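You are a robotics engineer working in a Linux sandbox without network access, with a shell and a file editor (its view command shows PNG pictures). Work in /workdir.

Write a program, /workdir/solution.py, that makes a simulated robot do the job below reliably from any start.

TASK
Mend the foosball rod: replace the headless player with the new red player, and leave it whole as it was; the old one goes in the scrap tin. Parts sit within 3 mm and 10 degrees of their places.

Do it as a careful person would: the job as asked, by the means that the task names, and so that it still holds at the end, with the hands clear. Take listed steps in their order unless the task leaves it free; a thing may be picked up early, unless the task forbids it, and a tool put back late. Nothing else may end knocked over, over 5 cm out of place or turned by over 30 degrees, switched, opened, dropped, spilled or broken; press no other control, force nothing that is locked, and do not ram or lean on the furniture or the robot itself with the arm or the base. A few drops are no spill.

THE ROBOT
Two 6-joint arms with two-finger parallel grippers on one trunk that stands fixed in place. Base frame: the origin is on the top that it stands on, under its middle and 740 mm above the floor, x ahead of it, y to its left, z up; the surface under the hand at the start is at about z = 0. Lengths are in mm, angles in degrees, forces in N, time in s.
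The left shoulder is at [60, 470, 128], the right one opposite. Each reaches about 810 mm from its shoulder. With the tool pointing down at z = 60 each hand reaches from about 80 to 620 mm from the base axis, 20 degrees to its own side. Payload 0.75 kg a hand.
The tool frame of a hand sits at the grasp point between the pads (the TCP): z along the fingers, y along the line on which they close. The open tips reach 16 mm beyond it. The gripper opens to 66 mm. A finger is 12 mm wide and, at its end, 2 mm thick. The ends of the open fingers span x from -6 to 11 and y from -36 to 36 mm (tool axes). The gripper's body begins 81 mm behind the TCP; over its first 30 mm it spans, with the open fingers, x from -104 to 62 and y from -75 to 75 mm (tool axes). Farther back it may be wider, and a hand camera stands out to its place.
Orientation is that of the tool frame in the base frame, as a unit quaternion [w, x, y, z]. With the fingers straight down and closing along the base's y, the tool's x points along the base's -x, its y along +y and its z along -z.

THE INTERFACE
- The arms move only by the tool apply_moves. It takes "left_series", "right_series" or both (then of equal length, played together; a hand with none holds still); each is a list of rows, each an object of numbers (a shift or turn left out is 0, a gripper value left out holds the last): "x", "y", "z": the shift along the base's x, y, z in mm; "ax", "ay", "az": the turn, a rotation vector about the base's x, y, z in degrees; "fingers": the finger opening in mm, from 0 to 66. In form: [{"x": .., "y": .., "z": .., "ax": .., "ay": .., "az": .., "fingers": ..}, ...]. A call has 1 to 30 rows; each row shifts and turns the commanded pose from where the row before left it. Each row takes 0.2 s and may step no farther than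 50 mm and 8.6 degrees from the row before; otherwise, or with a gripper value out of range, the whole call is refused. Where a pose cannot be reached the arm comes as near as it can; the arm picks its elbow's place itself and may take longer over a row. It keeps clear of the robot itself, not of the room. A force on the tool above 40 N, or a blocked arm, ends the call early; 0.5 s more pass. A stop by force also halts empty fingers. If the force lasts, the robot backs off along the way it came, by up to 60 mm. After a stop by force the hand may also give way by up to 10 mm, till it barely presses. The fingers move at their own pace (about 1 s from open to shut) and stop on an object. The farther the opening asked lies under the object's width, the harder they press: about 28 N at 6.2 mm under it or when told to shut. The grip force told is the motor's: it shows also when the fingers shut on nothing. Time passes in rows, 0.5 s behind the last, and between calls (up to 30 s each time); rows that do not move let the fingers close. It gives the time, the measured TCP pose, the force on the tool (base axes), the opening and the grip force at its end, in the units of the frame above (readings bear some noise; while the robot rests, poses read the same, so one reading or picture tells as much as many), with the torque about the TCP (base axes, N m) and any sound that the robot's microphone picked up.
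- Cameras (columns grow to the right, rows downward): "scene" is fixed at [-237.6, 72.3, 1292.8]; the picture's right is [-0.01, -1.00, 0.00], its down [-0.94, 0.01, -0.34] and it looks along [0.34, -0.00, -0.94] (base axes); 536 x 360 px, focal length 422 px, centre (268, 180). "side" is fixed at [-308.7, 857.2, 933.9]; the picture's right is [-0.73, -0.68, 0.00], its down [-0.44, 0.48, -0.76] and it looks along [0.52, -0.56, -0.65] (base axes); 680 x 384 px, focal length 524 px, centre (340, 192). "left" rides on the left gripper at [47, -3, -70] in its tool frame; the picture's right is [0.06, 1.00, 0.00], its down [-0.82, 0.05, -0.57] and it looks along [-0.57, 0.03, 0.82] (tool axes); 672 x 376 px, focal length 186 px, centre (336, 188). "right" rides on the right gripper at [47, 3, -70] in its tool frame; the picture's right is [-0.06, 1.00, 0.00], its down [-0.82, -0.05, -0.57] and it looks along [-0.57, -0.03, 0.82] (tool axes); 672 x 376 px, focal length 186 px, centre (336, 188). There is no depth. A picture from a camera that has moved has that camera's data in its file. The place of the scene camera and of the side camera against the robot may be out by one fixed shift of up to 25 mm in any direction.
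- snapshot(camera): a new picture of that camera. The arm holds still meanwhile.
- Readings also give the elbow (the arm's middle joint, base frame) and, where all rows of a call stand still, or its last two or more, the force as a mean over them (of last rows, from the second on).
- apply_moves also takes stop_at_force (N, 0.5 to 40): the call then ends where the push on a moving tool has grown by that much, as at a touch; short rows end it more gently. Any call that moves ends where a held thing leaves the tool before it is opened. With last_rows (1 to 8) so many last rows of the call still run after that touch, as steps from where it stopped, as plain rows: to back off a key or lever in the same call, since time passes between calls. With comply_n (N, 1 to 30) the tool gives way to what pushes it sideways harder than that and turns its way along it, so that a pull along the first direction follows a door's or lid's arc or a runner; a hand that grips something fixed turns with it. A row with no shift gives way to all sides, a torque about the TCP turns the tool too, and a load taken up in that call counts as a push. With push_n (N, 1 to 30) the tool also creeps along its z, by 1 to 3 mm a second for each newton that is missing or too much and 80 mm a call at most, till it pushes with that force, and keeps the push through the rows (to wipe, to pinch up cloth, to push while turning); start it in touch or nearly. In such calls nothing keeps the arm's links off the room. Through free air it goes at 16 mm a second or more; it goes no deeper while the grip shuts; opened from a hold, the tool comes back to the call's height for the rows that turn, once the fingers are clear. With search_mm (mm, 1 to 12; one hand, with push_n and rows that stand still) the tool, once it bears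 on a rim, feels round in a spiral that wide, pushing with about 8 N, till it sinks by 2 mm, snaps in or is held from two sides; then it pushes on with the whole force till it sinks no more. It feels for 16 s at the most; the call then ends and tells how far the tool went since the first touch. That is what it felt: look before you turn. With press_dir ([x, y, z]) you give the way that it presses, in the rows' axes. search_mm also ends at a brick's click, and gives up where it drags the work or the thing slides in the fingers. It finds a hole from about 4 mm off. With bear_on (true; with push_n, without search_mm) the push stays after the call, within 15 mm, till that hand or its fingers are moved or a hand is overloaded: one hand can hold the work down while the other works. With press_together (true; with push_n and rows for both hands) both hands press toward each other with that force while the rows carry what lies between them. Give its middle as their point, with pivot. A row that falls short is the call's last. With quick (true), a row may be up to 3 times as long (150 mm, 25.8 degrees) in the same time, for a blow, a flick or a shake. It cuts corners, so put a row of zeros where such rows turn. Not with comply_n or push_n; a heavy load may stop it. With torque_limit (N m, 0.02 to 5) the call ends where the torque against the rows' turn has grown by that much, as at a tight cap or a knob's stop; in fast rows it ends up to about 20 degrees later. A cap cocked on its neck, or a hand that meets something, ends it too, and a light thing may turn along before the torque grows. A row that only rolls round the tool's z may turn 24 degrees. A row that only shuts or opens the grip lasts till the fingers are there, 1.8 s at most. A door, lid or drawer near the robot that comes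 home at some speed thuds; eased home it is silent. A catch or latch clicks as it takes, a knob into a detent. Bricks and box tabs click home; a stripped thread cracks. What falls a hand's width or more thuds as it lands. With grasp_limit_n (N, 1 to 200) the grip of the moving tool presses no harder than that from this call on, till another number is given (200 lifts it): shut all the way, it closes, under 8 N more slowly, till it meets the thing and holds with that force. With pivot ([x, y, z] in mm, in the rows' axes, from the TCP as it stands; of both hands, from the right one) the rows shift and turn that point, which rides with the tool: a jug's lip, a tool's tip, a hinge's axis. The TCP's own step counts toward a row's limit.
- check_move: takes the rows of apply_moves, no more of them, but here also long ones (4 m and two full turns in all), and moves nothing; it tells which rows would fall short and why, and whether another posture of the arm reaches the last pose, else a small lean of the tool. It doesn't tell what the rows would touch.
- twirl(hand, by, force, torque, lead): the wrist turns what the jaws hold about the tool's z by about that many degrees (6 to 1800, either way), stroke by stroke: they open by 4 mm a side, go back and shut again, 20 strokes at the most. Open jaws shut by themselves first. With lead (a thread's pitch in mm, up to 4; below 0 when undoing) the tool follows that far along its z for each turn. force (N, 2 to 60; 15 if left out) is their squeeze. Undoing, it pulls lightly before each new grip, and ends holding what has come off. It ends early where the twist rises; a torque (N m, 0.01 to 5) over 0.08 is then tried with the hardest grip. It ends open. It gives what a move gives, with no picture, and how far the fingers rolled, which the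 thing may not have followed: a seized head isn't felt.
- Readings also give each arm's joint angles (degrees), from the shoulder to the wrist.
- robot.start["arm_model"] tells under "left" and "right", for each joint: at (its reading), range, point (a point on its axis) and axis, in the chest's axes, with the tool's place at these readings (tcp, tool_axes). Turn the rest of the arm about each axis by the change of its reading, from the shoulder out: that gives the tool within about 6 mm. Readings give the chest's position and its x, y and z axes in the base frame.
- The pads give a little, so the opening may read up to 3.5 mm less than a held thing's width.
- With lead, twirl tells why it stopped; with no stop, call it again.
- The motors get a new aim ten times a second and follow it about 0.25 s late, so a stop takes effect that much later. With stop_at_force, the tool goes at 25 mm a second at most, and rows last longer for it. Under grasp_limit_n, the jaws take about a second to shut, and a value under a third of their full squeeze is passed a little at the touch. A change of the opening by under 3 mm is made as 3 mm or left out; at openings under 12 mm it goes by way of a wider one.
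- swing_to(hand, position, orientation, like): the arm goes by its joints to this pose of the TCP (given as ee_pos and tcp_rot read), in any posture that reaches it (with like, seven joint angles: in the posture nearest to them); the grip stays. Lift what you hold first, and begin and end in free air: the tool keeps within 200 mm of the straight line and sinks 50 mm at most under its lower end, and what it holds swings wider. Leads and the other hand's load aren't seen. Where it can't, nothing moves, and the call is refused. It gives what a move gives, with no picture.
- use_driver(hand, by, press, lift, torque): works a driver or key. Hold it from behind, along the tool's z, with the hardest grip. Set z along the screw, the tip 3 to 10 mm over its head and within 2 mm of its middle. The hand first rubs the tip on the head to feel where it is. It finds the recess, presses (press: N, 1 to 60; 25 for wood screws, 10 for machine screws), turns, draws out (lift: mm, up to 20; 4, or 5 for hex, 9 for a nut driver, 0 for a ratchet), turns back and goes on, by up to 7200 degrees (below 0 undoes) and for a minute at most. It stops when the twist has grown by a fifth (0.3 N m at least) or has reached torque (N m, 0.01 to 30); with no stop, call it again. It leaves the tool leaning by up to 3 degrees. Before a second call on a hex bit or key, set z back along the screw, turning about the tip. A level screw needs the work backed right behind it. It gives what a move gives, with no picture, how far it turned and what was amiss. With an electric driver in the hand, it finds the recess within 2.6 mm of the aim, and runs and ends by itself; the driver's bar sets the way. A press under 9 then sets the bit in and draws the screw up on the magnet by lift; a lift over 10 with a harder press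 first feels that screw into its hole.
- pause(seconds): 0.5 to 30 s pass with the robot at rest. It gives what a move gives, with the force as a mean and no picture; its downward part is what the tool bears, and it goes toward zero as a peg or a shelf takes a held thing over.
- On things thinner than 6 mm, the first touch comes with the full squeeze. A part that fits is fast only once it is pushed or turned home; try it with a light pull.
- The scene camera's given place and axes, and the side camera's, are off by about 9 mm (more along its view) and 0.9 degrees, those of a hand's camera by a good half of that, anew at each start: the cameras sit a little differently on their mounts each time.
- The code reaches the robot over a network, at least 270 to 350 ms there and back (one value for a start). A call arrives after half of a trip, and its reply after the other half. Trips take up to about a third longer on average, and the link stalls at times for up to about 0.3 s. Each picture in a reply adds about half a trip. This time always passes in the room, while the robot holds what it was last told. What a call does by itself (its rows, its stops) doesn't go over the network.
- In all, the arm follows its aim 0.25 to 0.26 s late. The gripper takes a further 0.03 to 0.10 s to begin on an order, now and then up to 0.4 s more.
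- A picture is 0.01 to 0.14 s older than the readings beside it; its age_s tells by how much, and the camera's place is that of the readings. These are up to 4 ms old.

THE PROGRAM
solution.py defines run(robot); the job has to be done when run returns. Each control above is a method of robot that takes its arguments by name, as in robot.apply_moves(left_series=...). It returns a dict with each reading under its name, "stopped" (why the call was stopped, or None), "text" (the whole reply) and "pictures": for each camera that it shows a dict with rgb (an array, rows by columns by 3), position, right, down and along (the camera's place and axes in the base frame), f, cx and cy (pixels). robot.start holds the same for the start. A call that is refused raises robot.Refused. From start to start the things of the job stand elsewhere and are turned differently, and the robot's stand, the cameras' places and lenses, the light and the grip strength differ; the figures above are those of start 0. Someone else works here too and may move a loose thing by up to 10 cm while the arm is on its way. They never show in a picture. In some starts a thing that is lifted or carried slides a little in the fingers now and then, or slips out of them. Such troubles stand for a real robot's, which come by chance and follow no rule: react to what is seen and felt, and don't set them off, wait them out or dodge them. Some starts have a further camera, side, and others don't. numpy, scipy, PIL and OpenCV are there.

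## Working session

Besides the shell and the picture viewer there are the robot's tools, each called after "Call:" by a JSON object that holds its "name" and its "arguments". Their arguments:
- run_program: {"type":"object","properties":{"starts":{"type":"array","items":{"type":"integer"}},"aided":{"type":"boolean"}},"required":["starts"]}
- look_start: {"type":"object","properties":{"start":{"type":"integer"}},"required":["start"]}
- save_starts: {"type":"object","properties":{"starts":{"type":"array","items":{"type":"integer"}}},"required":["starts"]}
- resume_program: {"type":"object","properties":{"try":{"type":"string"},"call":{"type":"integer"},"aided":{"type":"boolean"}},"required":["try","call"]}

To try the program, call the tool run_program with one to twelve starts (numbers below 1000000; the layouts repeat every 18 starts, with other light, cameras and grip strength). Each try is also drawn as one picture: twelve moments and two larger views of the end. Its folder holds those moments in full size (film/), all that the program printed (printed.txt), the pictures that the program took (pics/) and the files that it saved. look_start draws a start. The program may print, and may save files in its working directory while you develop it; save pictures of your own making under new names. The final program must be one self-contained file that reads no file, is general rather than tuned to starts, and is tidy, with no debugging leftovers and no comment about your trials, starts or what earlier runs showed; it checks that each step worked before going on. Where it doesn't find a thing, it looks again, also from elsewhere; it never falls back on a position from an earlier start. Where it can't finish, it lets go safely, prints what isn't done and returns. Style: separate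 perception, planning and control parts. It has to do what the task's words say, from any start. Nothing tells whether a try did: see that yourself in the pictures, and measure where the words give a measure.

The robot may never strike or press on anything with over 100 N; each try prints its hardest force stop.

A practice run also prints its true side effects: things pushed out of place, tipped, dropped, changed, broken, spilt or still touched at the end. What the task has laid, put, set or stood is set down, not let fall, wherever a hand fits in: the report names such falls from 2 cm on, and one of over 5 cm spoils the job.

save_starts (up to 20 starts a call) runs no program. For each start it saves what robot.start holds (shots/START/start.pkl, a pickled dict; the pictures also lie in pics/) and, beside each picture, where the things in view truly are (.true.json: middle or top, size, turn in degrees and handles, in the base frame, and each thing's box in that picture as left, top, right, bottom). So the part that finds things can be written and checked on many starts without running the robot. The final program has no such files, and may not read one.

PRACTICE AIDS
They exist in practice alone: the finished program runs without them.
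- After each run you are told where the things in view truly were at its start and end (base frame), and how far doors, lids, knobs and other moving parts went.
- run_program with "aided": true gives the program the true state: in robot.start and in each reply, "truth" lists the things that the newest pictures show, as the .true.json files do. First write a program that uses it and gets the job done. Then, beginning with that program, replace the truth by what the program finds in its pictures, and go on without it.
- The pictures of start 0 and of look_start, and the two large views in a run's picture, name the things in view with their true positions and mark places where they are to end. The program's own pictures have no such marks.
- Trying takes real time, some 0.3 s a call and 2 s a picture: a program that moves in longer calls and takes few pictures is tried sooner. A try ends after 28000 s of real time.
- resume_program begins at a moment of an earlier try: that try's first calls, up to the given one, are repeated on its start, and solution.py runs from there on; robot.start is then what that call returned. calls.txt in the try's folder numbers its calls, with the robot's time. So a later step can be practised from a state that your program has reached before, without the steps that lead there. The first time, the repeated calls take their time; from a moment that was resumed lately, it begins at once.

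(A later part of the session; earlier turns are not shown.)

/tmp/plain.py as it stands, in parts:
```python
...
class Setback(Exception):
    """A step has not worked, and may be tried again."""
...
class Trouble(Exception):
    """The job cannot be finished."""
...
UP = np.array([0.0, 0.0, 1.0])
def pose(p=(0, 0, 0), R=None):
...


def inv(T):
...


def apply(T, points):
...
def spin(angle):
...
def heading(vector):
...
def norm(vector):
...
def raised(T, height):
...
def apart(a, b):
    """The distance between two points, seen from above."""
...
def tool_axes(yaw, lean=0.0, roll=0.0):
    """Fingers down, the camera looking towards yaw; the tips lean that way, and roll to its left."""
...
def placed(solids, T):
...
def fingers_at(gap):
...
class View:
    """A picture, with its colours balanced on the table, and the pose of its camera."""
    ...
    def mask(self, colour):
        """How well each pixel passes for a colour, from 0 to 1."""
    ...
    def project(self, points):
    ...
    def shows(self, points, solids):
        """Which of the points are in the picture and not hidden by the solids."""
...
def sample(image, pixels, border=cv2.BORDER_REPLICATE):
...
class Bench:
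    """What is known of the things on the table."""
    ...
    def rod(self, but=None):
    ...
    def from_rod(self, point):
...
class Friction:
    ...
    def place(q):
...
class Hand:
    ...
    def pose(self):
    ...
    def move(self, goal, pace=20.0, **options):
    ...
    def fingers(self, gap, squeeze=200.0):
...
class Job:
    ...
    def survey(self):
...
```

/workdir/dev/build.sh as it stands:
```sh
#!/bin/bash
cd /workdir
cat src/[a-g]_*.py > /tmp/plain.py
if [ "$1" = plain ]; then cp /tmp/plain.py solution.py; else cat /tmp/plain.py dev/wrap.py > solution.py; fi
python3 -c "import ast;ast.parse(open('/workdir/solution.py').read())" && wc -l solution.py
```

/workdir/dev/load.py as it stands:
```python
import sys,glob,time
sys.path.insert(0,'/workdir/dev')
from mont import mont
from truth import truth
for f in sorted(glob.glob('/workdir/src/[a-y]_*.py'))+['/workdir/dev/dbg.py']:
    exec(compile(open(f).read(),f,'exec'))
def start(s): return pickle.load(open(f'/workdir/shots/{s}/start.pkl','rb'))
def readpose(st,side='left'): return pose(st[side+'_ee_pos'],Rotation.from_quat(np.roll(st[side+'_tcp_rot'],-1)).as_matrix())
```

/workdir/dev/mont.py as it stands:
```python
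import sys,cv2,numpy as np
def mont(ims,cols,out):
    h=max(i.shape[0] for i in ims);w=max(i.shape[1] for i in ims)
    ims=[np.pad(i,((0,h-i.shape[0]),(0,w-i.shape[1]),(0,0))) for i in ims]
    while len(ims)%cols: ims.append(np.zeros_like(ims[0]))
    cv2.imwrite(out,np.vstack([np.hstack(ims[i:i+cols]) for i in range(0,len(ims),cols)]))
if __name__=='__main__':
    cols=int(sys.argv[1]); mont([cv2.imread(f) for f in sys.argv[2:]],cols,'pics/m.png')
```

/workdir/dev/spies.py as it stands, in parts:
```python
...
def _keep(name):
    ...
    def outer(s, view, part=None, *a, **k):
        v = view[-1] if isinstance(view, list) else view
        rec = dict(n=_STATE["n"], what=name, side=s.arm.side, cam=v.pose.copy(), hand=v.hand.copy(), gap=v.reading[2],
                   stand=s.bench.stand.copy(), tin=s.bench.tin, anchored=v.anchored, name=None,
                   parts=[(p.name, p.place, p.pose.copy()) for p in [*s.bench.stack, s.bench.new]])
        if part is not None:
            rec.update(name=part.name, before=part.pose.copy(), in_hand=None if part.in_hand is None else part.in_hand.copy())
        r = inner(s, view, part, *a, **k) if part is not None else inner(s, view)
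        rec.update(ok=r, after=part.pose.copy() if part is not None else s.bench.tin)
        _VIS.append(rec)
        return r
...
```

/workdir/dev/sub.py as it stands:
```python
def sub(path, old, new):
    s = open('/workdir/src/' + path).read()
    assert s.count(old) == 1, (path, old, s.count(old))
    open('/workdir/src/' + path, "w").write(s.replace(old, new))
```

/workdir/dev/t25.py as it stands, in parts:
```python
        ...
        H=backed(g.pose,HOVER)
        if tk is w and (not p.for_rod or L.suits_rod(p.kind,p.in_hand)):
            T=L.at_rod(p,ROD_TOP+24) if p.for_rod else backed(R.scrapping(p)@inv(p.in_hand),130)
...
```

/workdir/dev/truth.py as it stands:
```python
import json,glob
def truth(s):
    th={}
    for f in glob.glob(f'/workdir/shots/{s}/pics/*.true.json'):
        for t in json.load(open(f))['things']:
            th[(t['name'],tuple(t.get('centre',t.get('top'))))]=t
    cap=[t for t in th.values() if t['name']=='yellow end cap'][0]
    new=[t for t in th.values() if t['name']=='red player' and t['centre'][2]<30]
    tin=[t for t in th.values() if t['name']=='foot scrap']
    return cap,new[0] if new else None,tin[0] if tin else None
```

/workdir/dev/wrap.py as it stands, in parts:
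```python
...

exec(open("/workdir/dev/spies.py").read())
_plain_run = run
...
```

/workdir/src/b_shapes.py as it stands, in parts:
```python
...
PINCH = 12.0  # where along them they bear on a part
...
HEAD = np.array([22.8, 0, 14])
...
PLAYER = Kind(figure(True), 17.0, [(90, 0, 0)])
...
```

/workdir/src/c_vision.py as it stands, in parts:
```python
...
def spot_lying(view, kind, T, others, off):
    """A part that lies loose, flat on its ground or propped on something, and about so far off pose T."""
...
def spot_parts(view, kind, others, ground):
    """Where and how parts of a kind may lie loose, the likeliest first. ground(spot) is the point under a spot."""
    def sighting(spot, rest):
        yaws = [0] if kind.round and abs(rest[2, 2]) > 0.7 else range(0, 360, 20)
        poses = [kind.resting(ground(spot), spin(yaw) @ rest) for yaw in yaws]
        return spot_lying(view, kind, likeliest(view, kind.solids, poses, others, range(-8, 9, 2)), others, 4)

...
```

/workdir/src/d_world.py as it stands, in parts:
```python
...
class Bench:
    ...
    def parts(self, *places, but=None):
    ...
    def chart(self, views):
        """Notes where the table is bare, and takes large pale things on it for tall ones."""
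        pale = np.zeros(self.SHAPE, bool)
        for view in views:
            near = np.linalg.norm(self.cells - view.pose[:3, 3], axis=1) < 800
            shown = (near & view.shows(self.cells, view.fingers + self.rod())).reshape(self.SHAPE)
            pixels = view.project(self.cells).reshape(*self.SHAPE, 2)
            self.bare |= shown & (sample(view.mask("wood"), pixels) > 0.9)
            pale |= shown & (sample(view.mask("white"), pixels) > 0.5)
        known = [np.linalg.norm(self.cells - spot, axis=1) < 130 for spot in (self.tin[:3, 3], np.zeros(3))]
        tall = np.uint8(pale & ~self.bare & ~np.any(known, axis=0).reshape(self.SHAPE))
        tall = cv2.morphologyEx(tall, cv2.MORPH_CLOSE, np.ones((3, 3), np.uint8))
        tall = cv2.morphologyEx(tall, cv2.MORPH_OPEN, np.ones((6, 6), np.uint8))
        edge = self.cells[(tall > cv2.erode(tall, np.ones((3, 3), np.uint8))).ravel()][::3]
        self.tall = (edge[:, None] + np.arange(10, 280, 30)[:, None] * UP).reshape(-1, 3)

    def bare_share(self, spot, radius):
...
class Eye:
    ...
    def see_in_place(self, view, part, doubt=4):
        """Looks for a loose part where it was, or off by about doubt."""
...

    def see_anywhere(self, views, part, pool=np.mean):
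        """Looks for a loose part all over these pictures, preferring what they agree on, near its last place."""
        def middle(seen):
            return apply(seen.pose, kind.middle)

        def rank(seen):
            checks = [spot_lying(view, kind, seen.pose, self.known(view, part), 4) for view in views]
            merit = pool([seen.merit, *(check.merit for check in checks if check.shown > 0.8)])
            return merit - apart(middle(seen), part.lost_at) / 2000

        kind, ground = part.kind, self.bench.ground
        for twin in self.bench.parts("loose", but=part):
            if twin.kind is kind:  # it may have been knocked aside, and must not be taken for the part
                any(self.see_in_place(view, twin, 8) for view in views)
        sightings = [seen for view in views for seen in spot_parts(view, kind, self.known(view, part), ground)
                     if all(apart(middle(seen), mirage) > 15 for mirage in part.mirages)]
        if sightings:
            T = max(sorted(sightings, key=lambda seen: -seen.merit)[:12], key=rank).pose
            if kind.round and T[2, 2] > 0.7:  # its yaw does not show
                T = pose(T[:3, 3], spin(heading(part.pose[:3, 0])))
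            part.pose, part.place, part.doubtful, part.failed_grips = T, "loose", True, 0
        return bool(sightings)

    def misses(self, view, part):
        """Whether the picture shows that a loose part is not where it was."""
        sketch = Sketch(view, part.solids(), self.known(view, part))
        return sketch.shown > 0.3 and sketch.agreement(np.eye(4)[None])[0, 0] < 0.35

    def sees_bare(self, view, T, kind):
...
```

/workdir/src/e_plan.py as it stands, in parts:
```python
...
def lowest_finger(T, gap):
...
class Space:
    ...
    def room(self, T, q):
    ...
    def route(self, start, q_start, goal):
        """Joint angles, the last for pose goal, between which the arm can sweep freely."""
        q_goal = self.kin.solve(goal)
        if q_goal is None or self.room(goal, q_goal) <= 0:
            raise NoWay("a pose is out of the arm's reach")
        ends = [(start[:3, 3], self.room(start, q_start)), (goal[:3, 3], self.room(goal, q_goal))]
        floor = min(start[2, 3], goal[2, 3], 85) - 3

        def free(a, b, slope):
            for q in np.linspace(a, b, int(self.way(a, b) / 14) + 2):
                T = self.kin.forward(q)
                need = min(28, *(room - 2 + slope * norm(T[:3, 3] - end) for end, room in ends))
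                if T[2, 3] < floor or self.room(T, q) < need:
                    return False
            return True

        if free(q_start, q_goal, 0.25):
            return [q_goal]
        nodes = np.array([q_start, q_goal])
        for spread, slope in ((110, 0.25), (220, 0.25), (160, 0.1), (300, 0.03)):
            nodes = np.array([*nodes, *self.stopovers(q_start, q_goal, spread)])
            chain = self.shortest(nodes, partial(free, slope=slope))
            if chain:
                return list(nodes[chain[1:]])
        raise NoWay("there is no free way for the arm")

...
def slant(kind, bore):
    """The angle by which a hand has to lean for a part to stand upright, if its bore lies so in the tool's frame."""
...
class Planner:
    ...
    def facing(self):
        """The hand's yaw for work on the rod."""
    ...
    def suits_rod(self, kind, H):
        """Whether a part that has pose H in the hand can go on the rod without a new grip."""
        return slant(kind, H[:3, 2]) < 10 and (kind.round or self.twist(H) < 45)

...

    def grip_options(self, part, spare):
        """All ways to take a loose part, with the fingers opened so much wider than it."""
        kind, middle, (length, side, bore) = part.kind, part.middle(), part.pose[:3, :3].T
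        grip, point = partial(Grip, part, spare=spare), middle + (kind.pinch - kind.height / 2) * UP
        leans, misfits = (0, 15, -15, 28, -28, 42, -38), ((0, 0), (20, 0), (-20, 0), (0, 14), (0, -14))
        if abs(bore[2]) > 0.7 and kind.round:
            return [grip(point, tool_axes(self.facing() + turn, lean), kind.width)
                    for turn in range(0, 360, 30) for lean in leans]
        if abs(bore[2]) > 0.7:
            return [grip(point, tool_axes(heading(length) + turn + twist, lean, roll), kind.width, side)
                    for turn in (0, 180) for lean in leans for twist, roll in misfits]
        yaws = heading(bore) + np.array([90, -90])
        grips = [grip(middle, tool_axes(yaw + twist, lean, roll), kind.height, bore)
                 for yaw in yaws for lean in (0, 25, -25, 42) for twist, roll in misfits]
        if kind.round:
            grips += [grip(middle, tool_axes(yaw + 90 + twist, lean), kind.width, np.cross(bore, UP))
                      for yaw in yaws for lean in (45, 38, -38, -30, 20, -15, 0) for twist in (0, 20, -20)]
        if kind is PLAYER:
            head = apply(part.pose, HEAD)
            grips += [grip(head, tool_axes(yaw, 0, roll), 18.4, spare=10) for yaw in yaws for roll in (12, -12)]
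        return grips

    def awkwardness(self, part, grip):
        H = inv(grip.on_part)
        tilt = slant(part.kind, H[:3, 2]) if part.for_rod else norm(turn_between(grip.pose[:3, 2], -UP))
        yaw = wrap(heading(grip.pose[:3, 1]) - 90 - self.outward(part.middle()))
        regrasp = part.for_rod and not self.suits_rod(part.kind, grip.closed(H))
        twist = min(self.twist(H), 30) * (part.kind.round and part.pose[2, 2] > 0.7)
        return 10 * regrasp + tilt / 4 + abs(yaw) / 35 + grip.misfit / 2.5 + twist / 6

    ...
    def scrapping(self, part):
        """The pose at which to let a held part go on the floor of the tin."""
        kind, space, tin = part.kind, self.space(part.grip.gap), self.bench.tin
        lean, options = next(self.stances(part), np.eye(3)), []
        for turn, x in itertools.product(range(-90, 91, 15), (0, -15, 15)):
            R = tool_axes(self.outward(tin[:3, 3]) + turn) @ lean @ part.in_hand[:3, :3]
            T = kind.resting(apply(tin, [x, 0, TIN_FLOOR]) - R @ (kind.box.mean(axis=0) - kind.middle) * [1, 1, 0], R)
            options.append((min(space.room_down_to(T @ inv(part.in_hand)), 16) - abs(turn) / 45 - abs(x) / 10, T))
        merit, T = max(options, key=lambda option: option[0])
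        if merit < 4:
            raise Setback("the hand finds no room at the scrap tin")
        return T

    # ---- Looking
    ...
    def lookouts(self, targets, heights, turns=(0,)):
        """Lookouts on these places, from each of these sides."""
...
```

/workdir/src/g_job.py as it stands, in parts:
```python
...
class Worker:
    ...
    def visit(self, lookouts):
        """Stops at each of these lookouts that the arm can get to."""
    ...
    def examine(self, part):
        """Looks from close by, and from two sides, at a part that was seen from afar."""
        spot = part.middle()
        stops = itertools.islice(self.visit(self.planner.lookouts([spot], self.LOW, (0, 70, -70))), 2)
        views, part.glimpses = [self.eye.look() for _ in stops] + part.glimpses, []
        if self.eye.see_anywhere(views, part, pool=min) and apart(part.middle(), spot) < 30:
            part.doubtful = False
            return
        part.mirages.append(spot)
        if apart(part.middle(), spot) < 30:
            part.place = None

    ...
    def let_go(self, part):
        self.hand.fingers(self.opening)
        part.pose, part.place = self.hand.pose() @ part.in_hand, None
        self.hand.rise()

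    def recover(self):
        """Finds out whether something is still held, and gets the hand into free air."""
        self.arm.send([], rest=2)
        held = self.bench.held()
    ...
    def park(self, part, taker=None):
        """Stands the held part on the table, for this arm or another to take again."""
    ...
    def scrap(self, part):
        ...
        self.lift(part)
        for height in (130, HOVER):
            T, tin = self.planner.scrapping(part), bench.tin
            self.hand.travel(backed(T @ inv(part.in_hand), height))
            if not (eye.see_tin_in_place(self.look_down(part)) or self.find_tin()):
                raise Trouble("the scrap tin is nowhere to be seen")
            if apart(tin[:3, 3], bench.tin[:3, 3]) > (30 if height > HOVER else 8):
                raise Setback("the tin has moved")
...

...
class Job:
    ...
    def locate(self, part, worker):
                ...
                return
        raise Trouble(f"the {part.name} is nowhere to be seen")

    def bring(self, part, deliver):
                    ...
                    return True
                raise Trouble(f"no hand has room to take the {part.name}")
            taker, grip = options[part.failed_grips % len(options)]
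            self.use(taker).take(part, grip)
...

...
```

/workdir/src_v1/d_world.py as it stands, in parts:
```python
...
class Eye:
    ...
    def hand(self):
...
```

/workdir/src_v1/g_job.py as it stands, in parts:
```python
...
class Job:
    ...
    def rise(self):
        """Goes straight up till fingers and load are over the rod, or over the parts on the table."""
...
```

```bash
cd /workdir; export OMP_NUM_THREADS=1 OPENBLAS_NUM_THREADS=1; cat > dev/t47.py <<'E'
exec(open('/workdir/dev/load.py').read())
S=pickle.load(open('dev/survey.pkl','rb'))
def chart(b,views,thr):
    pale=np.zeros(b.SHAPE,bool); b.bare[:]=False
    for view in views:
        near=np.linalg.norm(b.cells-view.pose[:3,3],axis=1)<800
        shown=(near&view.shows(b.cells,view.fingers+b.rod())).reshape(b.SHAPE)
        px=view.project(b.cells).reshape(*b.SHAPE,2)
        r,_,bl=np.moveaxis(sample(view.image,px),-1,0)
        b.bare|=shown&(sample(view.mask('wood'),px)>.9)
        pale|=shown&(sample(view.mask('white'),px)>.5)&(r<thr*bl)
    known=[np.linalg.norm(b.cells-s,axis=1)<130 for s in (b.tin[:3,3],np.zeros(3))]
    tall=np.uint8(pale&~b.bare&~np.any(known,axis=0).reshape(b.SHAPE))
    tall=cv2.morphologyEx(tall,cv2.MORPH_CLOSE,np.ones((3,3),np.uint8))
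    tall=cv2.morphologyEx(tall,cv2.MORPH_OPEN,np.ones((6,6),np.uint8))
    c=b.cells[tall.ravel()>0]; return (c[:,0]<300).sum(),(c[:,0]>=300).sum()
for name,(pics,tr) in S.items():
    if 'yellow end cap' not in tr: continue
    xy=tr['yellow end cap']['centre'][:2]; b=Bench(pose([*xy,0],spin(-90))); b.tin=pose([xy[0]+50,xy[1]-270,0])
    views=[]
    for p in pics:
        v=View(p); mount=pose([47,-3,-70],Rotation.from_matrix(np.c_[[.06,1,0],[-.82,.05,-.57],[-.57,.03,.82]]).as_matrix()); v.fingers=placed(fingers_at(66),v.pose@inv(mount)); views.append(v)
    print(name,[tuple(map(int,chart(b,views,t))) for t in (9,1.5,1.4,1.3)],flush=True)
E
timeout 560 python3 dev/t47.py
```

```text
010_start2 [(0, 835), (0, 818), (0, 797), (0, 394)]
010_start7 [(0, 244), (0, 240), (0, 230), (0, 183)]
012_start0 [(0, 1643), (0, 1623), (0, 1412), (0, 370)]
012_start11 [(0, 588), (0, 578), (0, 567), (0, 197)]
012_start16 [(118, 376), (118, 301), (94, 299), (94, 293)]
012_start3 [(0, 311), (0, 294), (0, 294), (0, 97)]
015_start3 [(0, 335), (0, 325), (0, 325), (0, 103)]
015_start7 [(0, 375), (0, 339), (0, 329), (0, 214)]
016_start3 [(0, 301), (0, 295), (0, 291), (0, 96)]
016_start7 [(0, 318), (0, 268), (0, 265), (0, 206)]
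017_start0 [(0, 1654), (0, 1632), (0, 1544), (0, 356)]
017_start1 [(0, 449), (0, 449), (0, 449), (0, 284)]
017_start10 [(0, 772), (0, 751), (0, 684), (0, 626)]
017_start11 [(0, 610), (0, 607), (0, 605), (0, 275)]
017_start12 [(0, 505), (0, 505), (0, 489), (0, 454)]
017_start2 [(0, 838), (0, 816), (0, 811), (0, 436)]
017_start3 [(0, 332), (0, 320), (0, 317), (0, 109)]
017_start4 [(0, 508), (0, 487), (0, 485), (0, 448)]
017_start5 [(0, 822), (0, 796), (0, 768), (0, 626)]
017_start6 [(0, 315), (0, 254), (0, 248), (0, 188)]
017_start8 [(59, 618), (59, 615), (59, 605), (59, 540)]
017_start9 [(0, 919), (0, 910), (0, 889), (0, 620)]
019_start0 [(0, 1650), (0, 1624), (0, 1537), (0, 362)]
019_start1 [(0, 446), (0, 446), (0, 446), (0, 279)]
019_start10 [(0, 785), (0, 777), (0, 698), (0, 639)]
019_start11 [(0, 592), (0, 589), (0, 587), (0, 268)]
019_start12 [(0, 509), (0, 501), (0, 492), (0, 455)]
019_start13 [(0, 714), (0, 711), (0, 703), (0, 664)]
019_start14 [(30, 818), (30, 816), (30, 774), (30, 736)]
019_start15 [(0, 692), (0, 690), (0, 684), (0, 641)]
019_start16 [(125, 374), (125, 300), (100, 298), (100, 293)]
019_start3 [(0, 303), (0, 297), (0, 297), (0, 54)]
019_start6 [(0, 315), (0, 315), (0, 308), (0, 180)]
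019_start8 [(47, 615), (47, 612), (47, 599), (47, 539)]
021_start59 [(0, 836), (0, 808), (0, 806), (0, 678)]
025_start1000 [(0, 730), (0, 718), (0, 711), (0, 635)]
025_start1001 [(0, 648), (0, 646), (0, 637), (0, 584)]
025_start1002 [(0, 566), (0, 559), (0, 555), (0, 536)]
025_start1003 [(0, 722), (0, 714), (0, 703), (0, 662)]
025_start1004 [(0, 817), (0, 788), (0, 780), (0, 704)]
025_start1005 [(0, 631), (0, 630), (0, 630), (0, 593)]
025_start1006 [(0, 350), (0, 325), (0, 312), (0, 286)]
025_start1007 [(232, 591), (118, 591), (117, 562), (113, 540)]
025_start1008 [(40, 1323), (0, 1303), (0, 1068), (0, 1021)]
025_start59 [(0, 837), (0, 807), (0, 805), (0, 640)]
026_start1000 [(0, 728), (0, 716), (0, 709), (0, 630)]
026_start1003 [(0, 704), (0, 701), (0, 692), (0, 654)]
026_start1004 [(0, 810), (0, 770), (0, 760), (0, 707)]
026_start1006 [(0, 402), (0, 368), (0, 361), (0, 324)]
026_start1007 [(220, 582), (118, 582), (117, 553), (113, 532)]
026_start1008 [(40, 1320), (0, 1308), (0, 1123), (0, 1021)]
026_start1009 [(71, 421), (71, 421), (71, 421), (71, 403)]
026_start1010 [(0, 853), (0, 845), (0, 831), (0, 738)]
026_start1011 [(0, 429), (0, 429), (0, 429), (0, 351)]
026_start1012 [(0, 322), (0, 263), (0, 263), (0, 256)]
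```

```bash
cd /workdir; export OMP_NUM_THREADS=1 OPENBLAS_NUM_THREADS=1; cp -r src src_v5; python3 - <<'E'
exec(open('dev/sub.py').read())
# chart
sub("d_world.py",'''        """Notes where the table is bare, and takes large pale things on it for tall ones."""''',
'''        """Notes where the table is bare, and takes large white things ahead of the arms for tall ones."""''')
sub("d_world.py",'''            pale |= shown & (sample(view.mask("white"), pixels) > 0.5)
        known = [np.linalg.norm(self.cells - spot, axis=1) < 130 for spot in (self.tin[:3, 3], np.zeros(3))]
        tall = np.uint8(pale & ~self.bare & ~np.any(known, axis=0).reshape(self.SHAPE))
''','''            red, _, blue = np.moveaxis(sample(view.image, pixels), -1, 0)
            white |= shown & (sample(view.mask("white"), pixels) > 0.5) & (red < 1.5 * blue)
        ahead = (self.cells[:, 0] > 200) & (np.linalg.norm(self.cells - self.tin[:3, 3], axis=1) > 130)
        tall = np.uint8(white & ~self.bare & ahead.reshape(self.SHAPE))
''')
sub("d_world.py","        pale = np.zeros(self.SHAPE, bool)\n","        white = np.zeros(self.SHAPE, bool)\n")
# see_anywhere
s=open('src/d_world.py').read()
a=s.index("    def see_anywhere"); b=s.index("    def misses")
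s=s[:a]+'''    def see_anywhere(self, views, part, pool=np.mean):
        """Looks for a loose part all over these pictures, preferring what they agree on, near its last place."""
        def doubt(seen):
            middle = apply(seen.pose, kind.middle)
            return 1.0 if any(apart(middle, spot) < 15 for spot in part.mirages) else apart(middle, part.lost_at) / 2000

        def rank(seen):
            checks = [spot_lying(view, kind, seen.pose, self.known(view, part), 4) for view in views]
            return pool([seen.merit, *(check.merit for check in checks if check.shown > 0.8)]) - doubt(seen)

        kind, sightings = part.kind, []
        for twin in self.bench.parts("loose", but=part):
            if twin.kind is kind:  # it may have been knocked aside, and must not be taken for the part
                any(self.see_in_place(view, twin, 8) for view in views)
        for view in views:
            others = self.known(view, part)
            sightings += spot_parts(view, kind, others, self.bench.ground)
            if part.place == "loose":
                sightings.append(spot_lying(view, kind, part.pose, others, 4))
        sightings = [seen for seen in sightings if seen.merit > max(0.6, 0.5 + doubt(seen))]
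        if sightings:
            T = max(sorted(sightings, key=lambda seen: doubt(seen) - seen.merit)[:12], key=rank).pose
            if kind.round and T[2, 2] > 0.7:  # its yaw does not show
                T = pose(T[:3, 3], spin(heading(part.pose[:3, 0])))
            part.pose, part.place, part.doubtful, part.failed_grips = T, "loose", True, 0
        return bool(sightings)

'''+s[b:]
open('src/d_world.py','w').write(s)
sub("c_vision.py","else range(0, 360, 20)\n        poses = [kind.resting","else range(0, 360, 20 if kind.round else 12)\n        poses = [kind.resting")
# examine heights
sub("g_job.py",'''        stops = itertools.islice(self.visit(self.planner.lookouts([spot], self.LOW, (0, 70, -70))), 2)
''','''        heights = self.LOW if self.bench.bare_share(spot, 200) > 0.6 else self.LOW[2:]
        stops = itertools.islice(self.visit(self.planner.lookouts([spot], heights, (0, 70, -70))), 2)
''')
sub("e_plan.py","        floor = min(start[2, 3], goal[2, 3], 85) - 3\n","        lower = min(start[2, 3], goal[2, 3])\n        floor = max(lower - 50, min(lower, 85) - 3)\n")
# let go
sub("g_job.py",'''        self.hand.fingers(self.opening)
        part.pose, part.place = self.hand.pose() @ part.in_hand, None
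        self.hand.rise()
''','''        part.pose, part.place = self.hand.pose() @ part.in_hand, None
        if lowest_finger(self.hand.pose(), self.arm.gap) < 2.5:  # on the table, it would drag as it opens
            self.hand.move(raised(self.hand.pose(), 2), 4, learn=False)
        self.hand.fingers(self.opening)
        self.hand.rise()
''')
E
grep -n "def bare_share" -A3 src/d_world.py; grep -n "HEAD" src/*.py | grep -v HEADLESS
```

```text
95:    def bare_share(self, spot, radius):
96-        return self.bare.ravel()[np.linalg.norm(self.cells[:, :2] - spot[:2], axis=1) < radius].mean()
97-
98-
src/b_shapes.py:86:HEAD = np.array([22.8, 0, 14])
src/b_shapes.py:96:        solids += [dome(HEAD, 9.1, -90, "skin"), dome(HEAD, 9.4, 19.7, "black")]
src/e_plan.py:222:            head = apply(part.pose, HEAD)
```

```bash
cd /workdir; export OMP_NUM_THREADS=1 OPENBLAS_NUM_THREADS=1; python3 - <<'E'
exec(open('dev/sub.py').read())
sub("g_job.py","self.LOW if self.bench.bare_share(spot, 200) > 0.6 else self.LOW[2:]","self.LOW if self.bench.from_rod(spot) < 320 else self.LOW[2:]  # farther out, other things stand")
sub("g_job.py",'''                raise Trouble(f"no hand has room to take the {part.name}")
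''','''                part.place, part.mirages = None, [*part.mirages, part.middle()]
                raise Setback("no hand has room to take what looks like it")
''')
sub("g_job.py",'''        raise Trouble(f"the {part.name} is nowhere to be seen")''','''        raise Trouble(f"the {part.name} is not to be found within reach")''')
s=open('src/e_plan.py').read()
a=s.index("    def grip_options(self, part, spare):"); b=s.index("    def awkwardness")
s=s[:a]+'''    def grip_options(self, part, spare):
        """All ways to take a loose part, with the fingers opened so much wider than it."""
        kind, middle, (length, side, bore) = part.kind, part.middle(), part.pose[:3, :3].T
        grip, point = partial(Grip, part, spare=spare), middle + (kind.pinch - kind.height / 2) * UP
        leans, misfits = (0, 15, -15, 28, -28, 42, -38), ((0, 0), (20, 0), (-20, 0), (0, 14), (0, -14))
        holds = [(0, kind.width)] if kind.round else [(0, kind.width), FOOT]
        if abs(bore[2]) > 0.7 and kind.round:
            return [grip(point, tool_axes(self.facing() + turn, lean), kind.width)
                    for turn in range(0, 360, 30) for lean in leans]
        if abs(bore[2]) > 0.7:
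            return [grip(point + x * length, tool_axes(heading(length) + turn + twist, lean, roll), width, side)
                    for x, width in holds for turn in (0, 180) for lean in leans for twist, roll in misfits]
        yaws = heading(bore) + np.array([90, -90])
        grips = [grip(middle + x * length, tool_axes(yaw + twist, lean, roll), kind.height, bore)
                 for x, _ in holds for yaw in yaws for lean in (0, 25, -25, 42) for twist, roll in misfits]
        if kind.round:
            grips += [grip(middle, tool_axes(yaw + 90 + twist, lean), kind.width, np.cross(bore, UP))
                      for yaw in yaws for lean in (45, 38, -38, -30, 20, -15, 0) for twist in (0, 20, -20)]
        if kind is PLAYER:
            head = apply(part.pose, HEAD)
            grips += [grip(head, tool_axes(yaw, 0, roll), 18.4, spare=10) for yaw in yaws for roll in (12, -12)]
        return grips

'''+s[b:]
open('src/e_plan.py','w').write(s)
sub("b_shapes.py","HEAD = np.array([22.8, 0, 14])\n","HEAD = np.array([22.8, 0, 14])\nFOOT = (-52.0, 13.5)  # its place along x, and its width\n")
sub("e_plan.py","        return slant(kind, H[:3, 2]) < 10 and (kind.round or self.twist(H) < 45)",
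"        return slant(kind, H[:3, 2]) < 10 and (kind.round or self.twist(H) < 45 and abs(H[0, 3]) < 15)")
sub("e_plan.py","        return 10 * regrasp + tilt / 4 + abs(yaw) / 35 + grip.misfit / 2.5 + twist / 6",
"        by_foot = apply(grip.on_part, PINCH * UP)[0] < FOOT[0] / 2\n        return 10 * regrasp + 12 * by_foot + tilt / 4 + abs(yaw) / 35 + grip.misfit / 2.5 + twist / 6")
E
timeout 550 python3 dev/t42.py 1 150 8;  timeout 550 python3 dev/t42.py 2 300 64 92 181 187 188 197 258
```

```text
0 of 150 7s
64 L 10 headless player rel [-71. -44.   9.] abs [69. 56.] yaw -89 bore [ 1.  0. -0.]
187 L 2 headless player rel [-73.   5.   9.] abs [167. 105.] yaw -96 bore [-1.   0.1  0. ]
197 L 7 top player rel [-176.  133.    9.] abs [ 64. 333.] yaw -148 bore [-0.5  0.9  0. ]
3 of 300 12s 64 187 197
```

```bash
cd /workdir; export OMP_NUM_THREADS=1 OPENBLAS_NUM_THREADS=1; python3 - <<'E'
s=open('dev/spies.py').read()
s=s.replace("        v = view[-1] if isinstance(view, list) else view\n","        if isinstance(view, list) and not view:\n            return inner(s, view, part, *a, **k)\n        v = view[-1] if isinstance(view, list) else view\n")
open('dev/spies.py','w').write(s)
E
timeout 500 python3 dev/t23.py 0 3 7 16 | cut -c1-260; timeout 300 python3 dev/t25.py 5 12; dev/build.sh; awk 'length > 120' /tmp/plain.py; rm -rf runs/01[0-7]_* runs/00*; df -h . | tail -1
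```

```text
 0 (100 50)2 (175 125)2 (-125 100)2 (125 -25)2 (100 -100)2 
   R looks (181 -1 230 y112 l0 r0) (124 -8 290 y45 l0 r0) (224 29 170 y-180 l0 r0) (149 -9 290 y135 l0 r0) (139 -10 285 y90 l0 r0)
   R grip (240 0 28 y30 l0 r0) scrap (186 -192 32 y81 l0 r0) room 18 new yaw 155 (134 243 28 y155 l0 r0)r13 c3 5.3s
 3 (125 75)2 (-100 75)3 (200 150)2 (50 150)2 (125 -125)2 
   R looks (181 -1 230 y112 l0 r0) (124 -8 290 y45 l0 r0) (224 29 170 y-180 l0 r0) (149 -9 290 y135 l0 r0) (139 -10 285 y90 l0 r0)
   R grip (265 -25 28 y120 l0 r0) scrap (186 -192 32 y81 l0 r0) room 18 new yaw -51 (267 66 29 y-51 l0 r0)r51 c0 6.1s
 7 (100 50)2 (-100 -50)2 (150 150)2 (125 -50)2 (-50 -150)3 
   R looks (188 6 230 y74 l0 r0) (188 6 230 y45 l0 r0) - (257 0 230 y135 l0 r0) (239 0 230 y90 l0 r0)
   R grip (190 50 28 y90 l0 r0) scrap (290 -93 32 y90 l0 r0) room 21 new yaw 1 (488 293 29 y1 l0 r0)r60 c0 5.9s
16 (100 50)3 (175 125)2 (-125 25)2 (125 -25)2 (-50 -125)2 
   R looks (167 42 170 y78 l0 r0) (167 42 170 y45 l0 r0) - (199 40 170 y135 l0 r0) (189 40 170 y90 l0 r0)
   R grip (140 25 28 y150 l0 r0) scrap (235 -142 32 y77 l0 r0) room 16 new yaw 78 (248 40 28 y78 l0 r13)r11 c13 5.2s
 6 headless player  rest0 at [-199.  220.]  NOGRIP [ 41.45 419.64  14.  ] 0.5s
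2131 solution.py
/dev/vda        252G  6.3G   75G   8% /Traceback (most recent call last):
  File "/workdir/dev/t25.py", line 44, in <module>
    T=L.at_rod(p,ROD_TOP+24) if p.for_rod else backed(R.scrapping(p)@inv(p.in_hand),130)
                                                      ~~~~~~~~~~~^^^
  File "/workdir/src/e_plan.py", line 311, in scrapping
    raise Setback("the hand finds no room at the scrap tin")
x.Setback: the hand finds no room at the scrap tin
```

```bash
cd /workdir; export OMP_NUM_THREADS=1 OPENBLAS_NUM_THREADS=1; python3 - <<'E'
exec(open('dev/sub.py').read())
sub("e_plan.py",'''        """The pose at which to let a held part go on the floor of the tin."""''','''        """The pose at which to let a held part go on the floor of the tin, or None if its grip leaves no room."""''')
sub("e_plan.py",'''        if merit < 4:
            raise Setback("the hand finds no room at the scrap tin")
        return T
''','''        return T if merit > 4 else None
''')
sub("g_job.py",'''            T, tin = self.planner.scrapping(part), bench.tin
''','''            T, tin = self.planner.scrapping(part), bench.tin
            if T is None:
                self.park(part)
                return False
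''')
s=open('dev/t25.py').read()
s=s.replace("if tk is w and (not p.for_rod or L.suits_rod(p.kind,p.in_hand)):","if tk is w and (L.suits_rod(p.kind,p.in_hand) if p.for_rod else R.scrapping(p) is not None):")
open('dev/t25.py','w').write(s)
E
timeout 570 python3 dev/t25.py 5 30 v | cut -c1-330
```

```text
12 end cap          rest1 at [ -94. -196.]  [1 0.1s] Ry57 l24 r0 sl90 [2 0.3s] ->(190 -25 77 y-59 l0 r0) [1 0.1s] Ly-150 l45 r0 sl45 [2 0.2s] ->(303 149 74 y0 l-45 r0) [2 0.2s] Ly-59 l0 r0 sl0 [2 0.7s] OK 8.1s
 6 headless player  rest0 at [-199.  220.]  NOGRIP [ 41.45 419.64  14.  ] 0.5s
13 upper spacer     rest0 at [-29. 209.]  [1 0.0s] Ly-59 l-14 r0 sl15 [1 0.0s] ->(305 341 78 y-29 l-15 r0) [1 0.0s] Ly-29 l0 r0 sl0 [2 0.6s] OK 1.7s
16 headless player  rest0 at [-193.   24.]  [2 1.2s] Ry101 l29 r11 sl28 [2 1.0s] OK 3.5s
 6 new player       rest0 at [-192.   79.]  [2 0.5s] Ly-98 l0 r0 sl0 [1 0.0s] ->(40 200 84 y-180 l0 r0) [1 0.0s] Ly0 l0 r0 sl0 [2 0.5s] OK 2.0s
15 upper buffer     rest1 at [   3. -116.]  [1 0.1s] Ly5 l-38 r0 sl51 [1 0.1s] ->(315 286 72 y-89 l43 r0) [2 0.3s] Ly-89 l0 r0 sl0 [2 0.4s] OK 1.4s
 5 new player       rest0 at [-182.  152.]  [1 0.1s] Ly-17 l0 r0 sl0 [2 0.5s] OK 0.6s
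 6 end cap          rest1 at [192.  25.]  [1 0.0s] Ly-93 l45 r0 sl44 [2 0.2s] ->(371 195 74 y-59 l-45 r0) [1 0.1s] Ly120 l0 r0 sl0 [2 1.1s] OK 6.4s
 5 end cap          rest1 at [ -16. -122.]  [2 1.5s] Ly-141 l-14 r0 sl105 [1 0.1s] ->(115 107 76 y-89 l-14 r0) [2 0.3s] Ly-90 l45 r0 sl44 [2 0.5s] ->(140 86 74 y-89 l-45 r0) [3 1.2s] Ly90 l0 r0 sl0 [3 0.8s] OK 11.1s
11 headless player  rest1 at [ 131. -135.]  [1 0.1s] Ry120 l25 r0 sl90 [1 0.1s] ->(140 -157 75 y90 l24 r0) [1 0.0s] Ry90 l0 r0 sl89 [1 0.0s] OK 1.7s
 2 end cap          rest2 at [ 50. 194.]  [1 0.1s] Ly80 l19 r0 sl110 [1 0.1s] ->(339 225 76 y-89 l-20 r0) [2 0.3s] Ly-90 l45 r0 sl45 [1 0.1s] ->(403 250 74 y0 l-45 r0) [1 0.1s] Ly-180 l0 r0 sl0 [2 0.4s] OK 8.2s
17 top player       rest1 at [-153.   94.]  [2 1.1s] Ly-54 l0 r11 sl77 [1 0.1s] ->(-11 207 79 y120 l0 r-49) [2 0.3s] Ly120 l0 r0 sl0 [2 0.4s] OK 6.7s
16 top player       rest0 at [202. -80.]  [1 0.1s] Ly0 l0 r0 sl0 [2 0.5s] OK 0.6s
 7 end cap          rest1 at [ 58. 191.]  [1 0.0s] Ly-27 l-29 r0 sl59 [2 0.3s] ->(300 344 74 y-59 l51 r0) [2 0.4s] Ly-59 l0 r0 sl0 [3 0.7s] OK 5.8s
10 upper spacer     rest1 at [ 215. -137.]  [1 0.1s] Ly-123 l45 r0 sl44 [1 0.0s] ->(419 181 76 y30 l-44 r0) [2 0.3s] Ly-150 l0 r0 sl0 [2 0.6s] OK 5.9s
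14 end cap          rest1 at [-188.  158.]  NOGRIP [ 52.33 357.54  10.35] 0.3s
10 headless player  rest1 at [  12. -106.]  [1 0.1s] Ry39 l0 r0 sl89 [1 0.0s] OK 1.4s
 8 end cap          rest0 at [171.  -9.]  [1 0.0s] Ly0 l0 r0 sl0 [2 0.8s] OK 1.0s
 0 end cap          rest1 at [126. 194.]  [1 0.1s] Ly-105 l-38 r0 sl51 [2 0.3s] ->(279 244 73 y-119 l52 r0) [2 0.3s] Ly-59 l0 r0 sl0 [2 0.7s] OK 6.6s
 6 headless player  rest0 at [ 143. -119.]  [1 0.1s] Ry131 l15 r-13 sl15 [1 0.0s] OK 1.1s
 1 upper buffer     rest0 at [  76. -136.]  [1 0.1s] Ly-89 l0 r0 sl0 [2 0.7s] OK 1.1s
17 end cap          rest3 at [-105. -199.]  [2 2.1s] Ly-89 l42 r0 sl138 [2 0.4s] ->(85 148 75 y-29 l-39 r0) [2 0.2s] Ly-30 l45 r0 sl45 [1 0.0s] ->(-39 168 74 y-150 l-45 r0) [1 0.0s] Ly120 l0 r0 sl0 [2 0.5s] OK 9.9s
 2 upper spacer     rest0 at [ 159. -148.]  [1 0.1s] Ly90 l-15 r0 sl15 [1 0.1s] ->(390 282 78 y-89 l-15 r0) [1 0.0s] Ly-89 l0 r0 sl0 [2 0.5s] OK 1.3s
12 headless player  rest0 at [ -78. -179.]  [1 0.1s] Ry156 l28 r0 sl28 [1 0.0s] OK 1.3s
 8 top player       rest1 at [-143. -220.]  [3 2.4s] Ly-122 l42 r0 sl90 [3 0.6s] ->(68 224 73 y-119 l42 r0) [2 0.5s] Ly-119 l0 r12 sl78 [2 0.3s] ->(-13 142 79 y120 l0 r-49) [2 0.3s] Ly-59 l0 r0 sl0 [2 0.8s] OK 19.5s
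 1 end cap          rest1 at [ 45. 212.]  [1 0.0s] Ly50 l-24 r0 sl89 [2 0.3s] ->(415 425 77 y-89 l0 r0) [1 0.1s] Ly0 l45 r0 sl44 [1 0.1s] ->(415 361 74 y-89 l-44 r0) [2 0.3s] Ly120 l0 r0 sl0 [2 0.4s] OK 7.5s
13 upper spacer     rest0 at [ 49. 185.]  [1 0.0s] Ly-59 l0 r0 sl0 [2 0.5s] OK 0.6s
 1 end cap          rest1 at [124. -78.]  [1 0.1s] Ly45 l45 r0 sl44 [2 0.5s] ->(85 156 74 y150 l-45 r0) [2 0.3s] Ly-29 l0 r0 sl0 [2 0.8s] OK 6.1s
 5 upper buffer     rest1 at [-174.  114.]  [1 0.1s] Ly-6 l45 r0 sl44 [1 0.0s] ->(-39 168 70 y-150 l-44 r0) [2 0.3s] Ly30 l0 r0 sl0 [2 0.5s] OK 6.4s
14 upper spacer     rest0 at [197. -55.]  [1 0.0s] Ly-29 l0 r0 sl0 [2 0.4s] OK 0.5s
{'n': 30, 'noway': 0, 'nogrip': 2, 'nopark': 0, 'ok': 28, 'routes': 104, 'tmax': 2.4277396202087402}
```

```bash
cd /workdir; dev/build.sh; awk 'length > 120' /tmp/plain.py; ls dev/extra.py
```

```text
2132 solution.py
dev/extra.py
```

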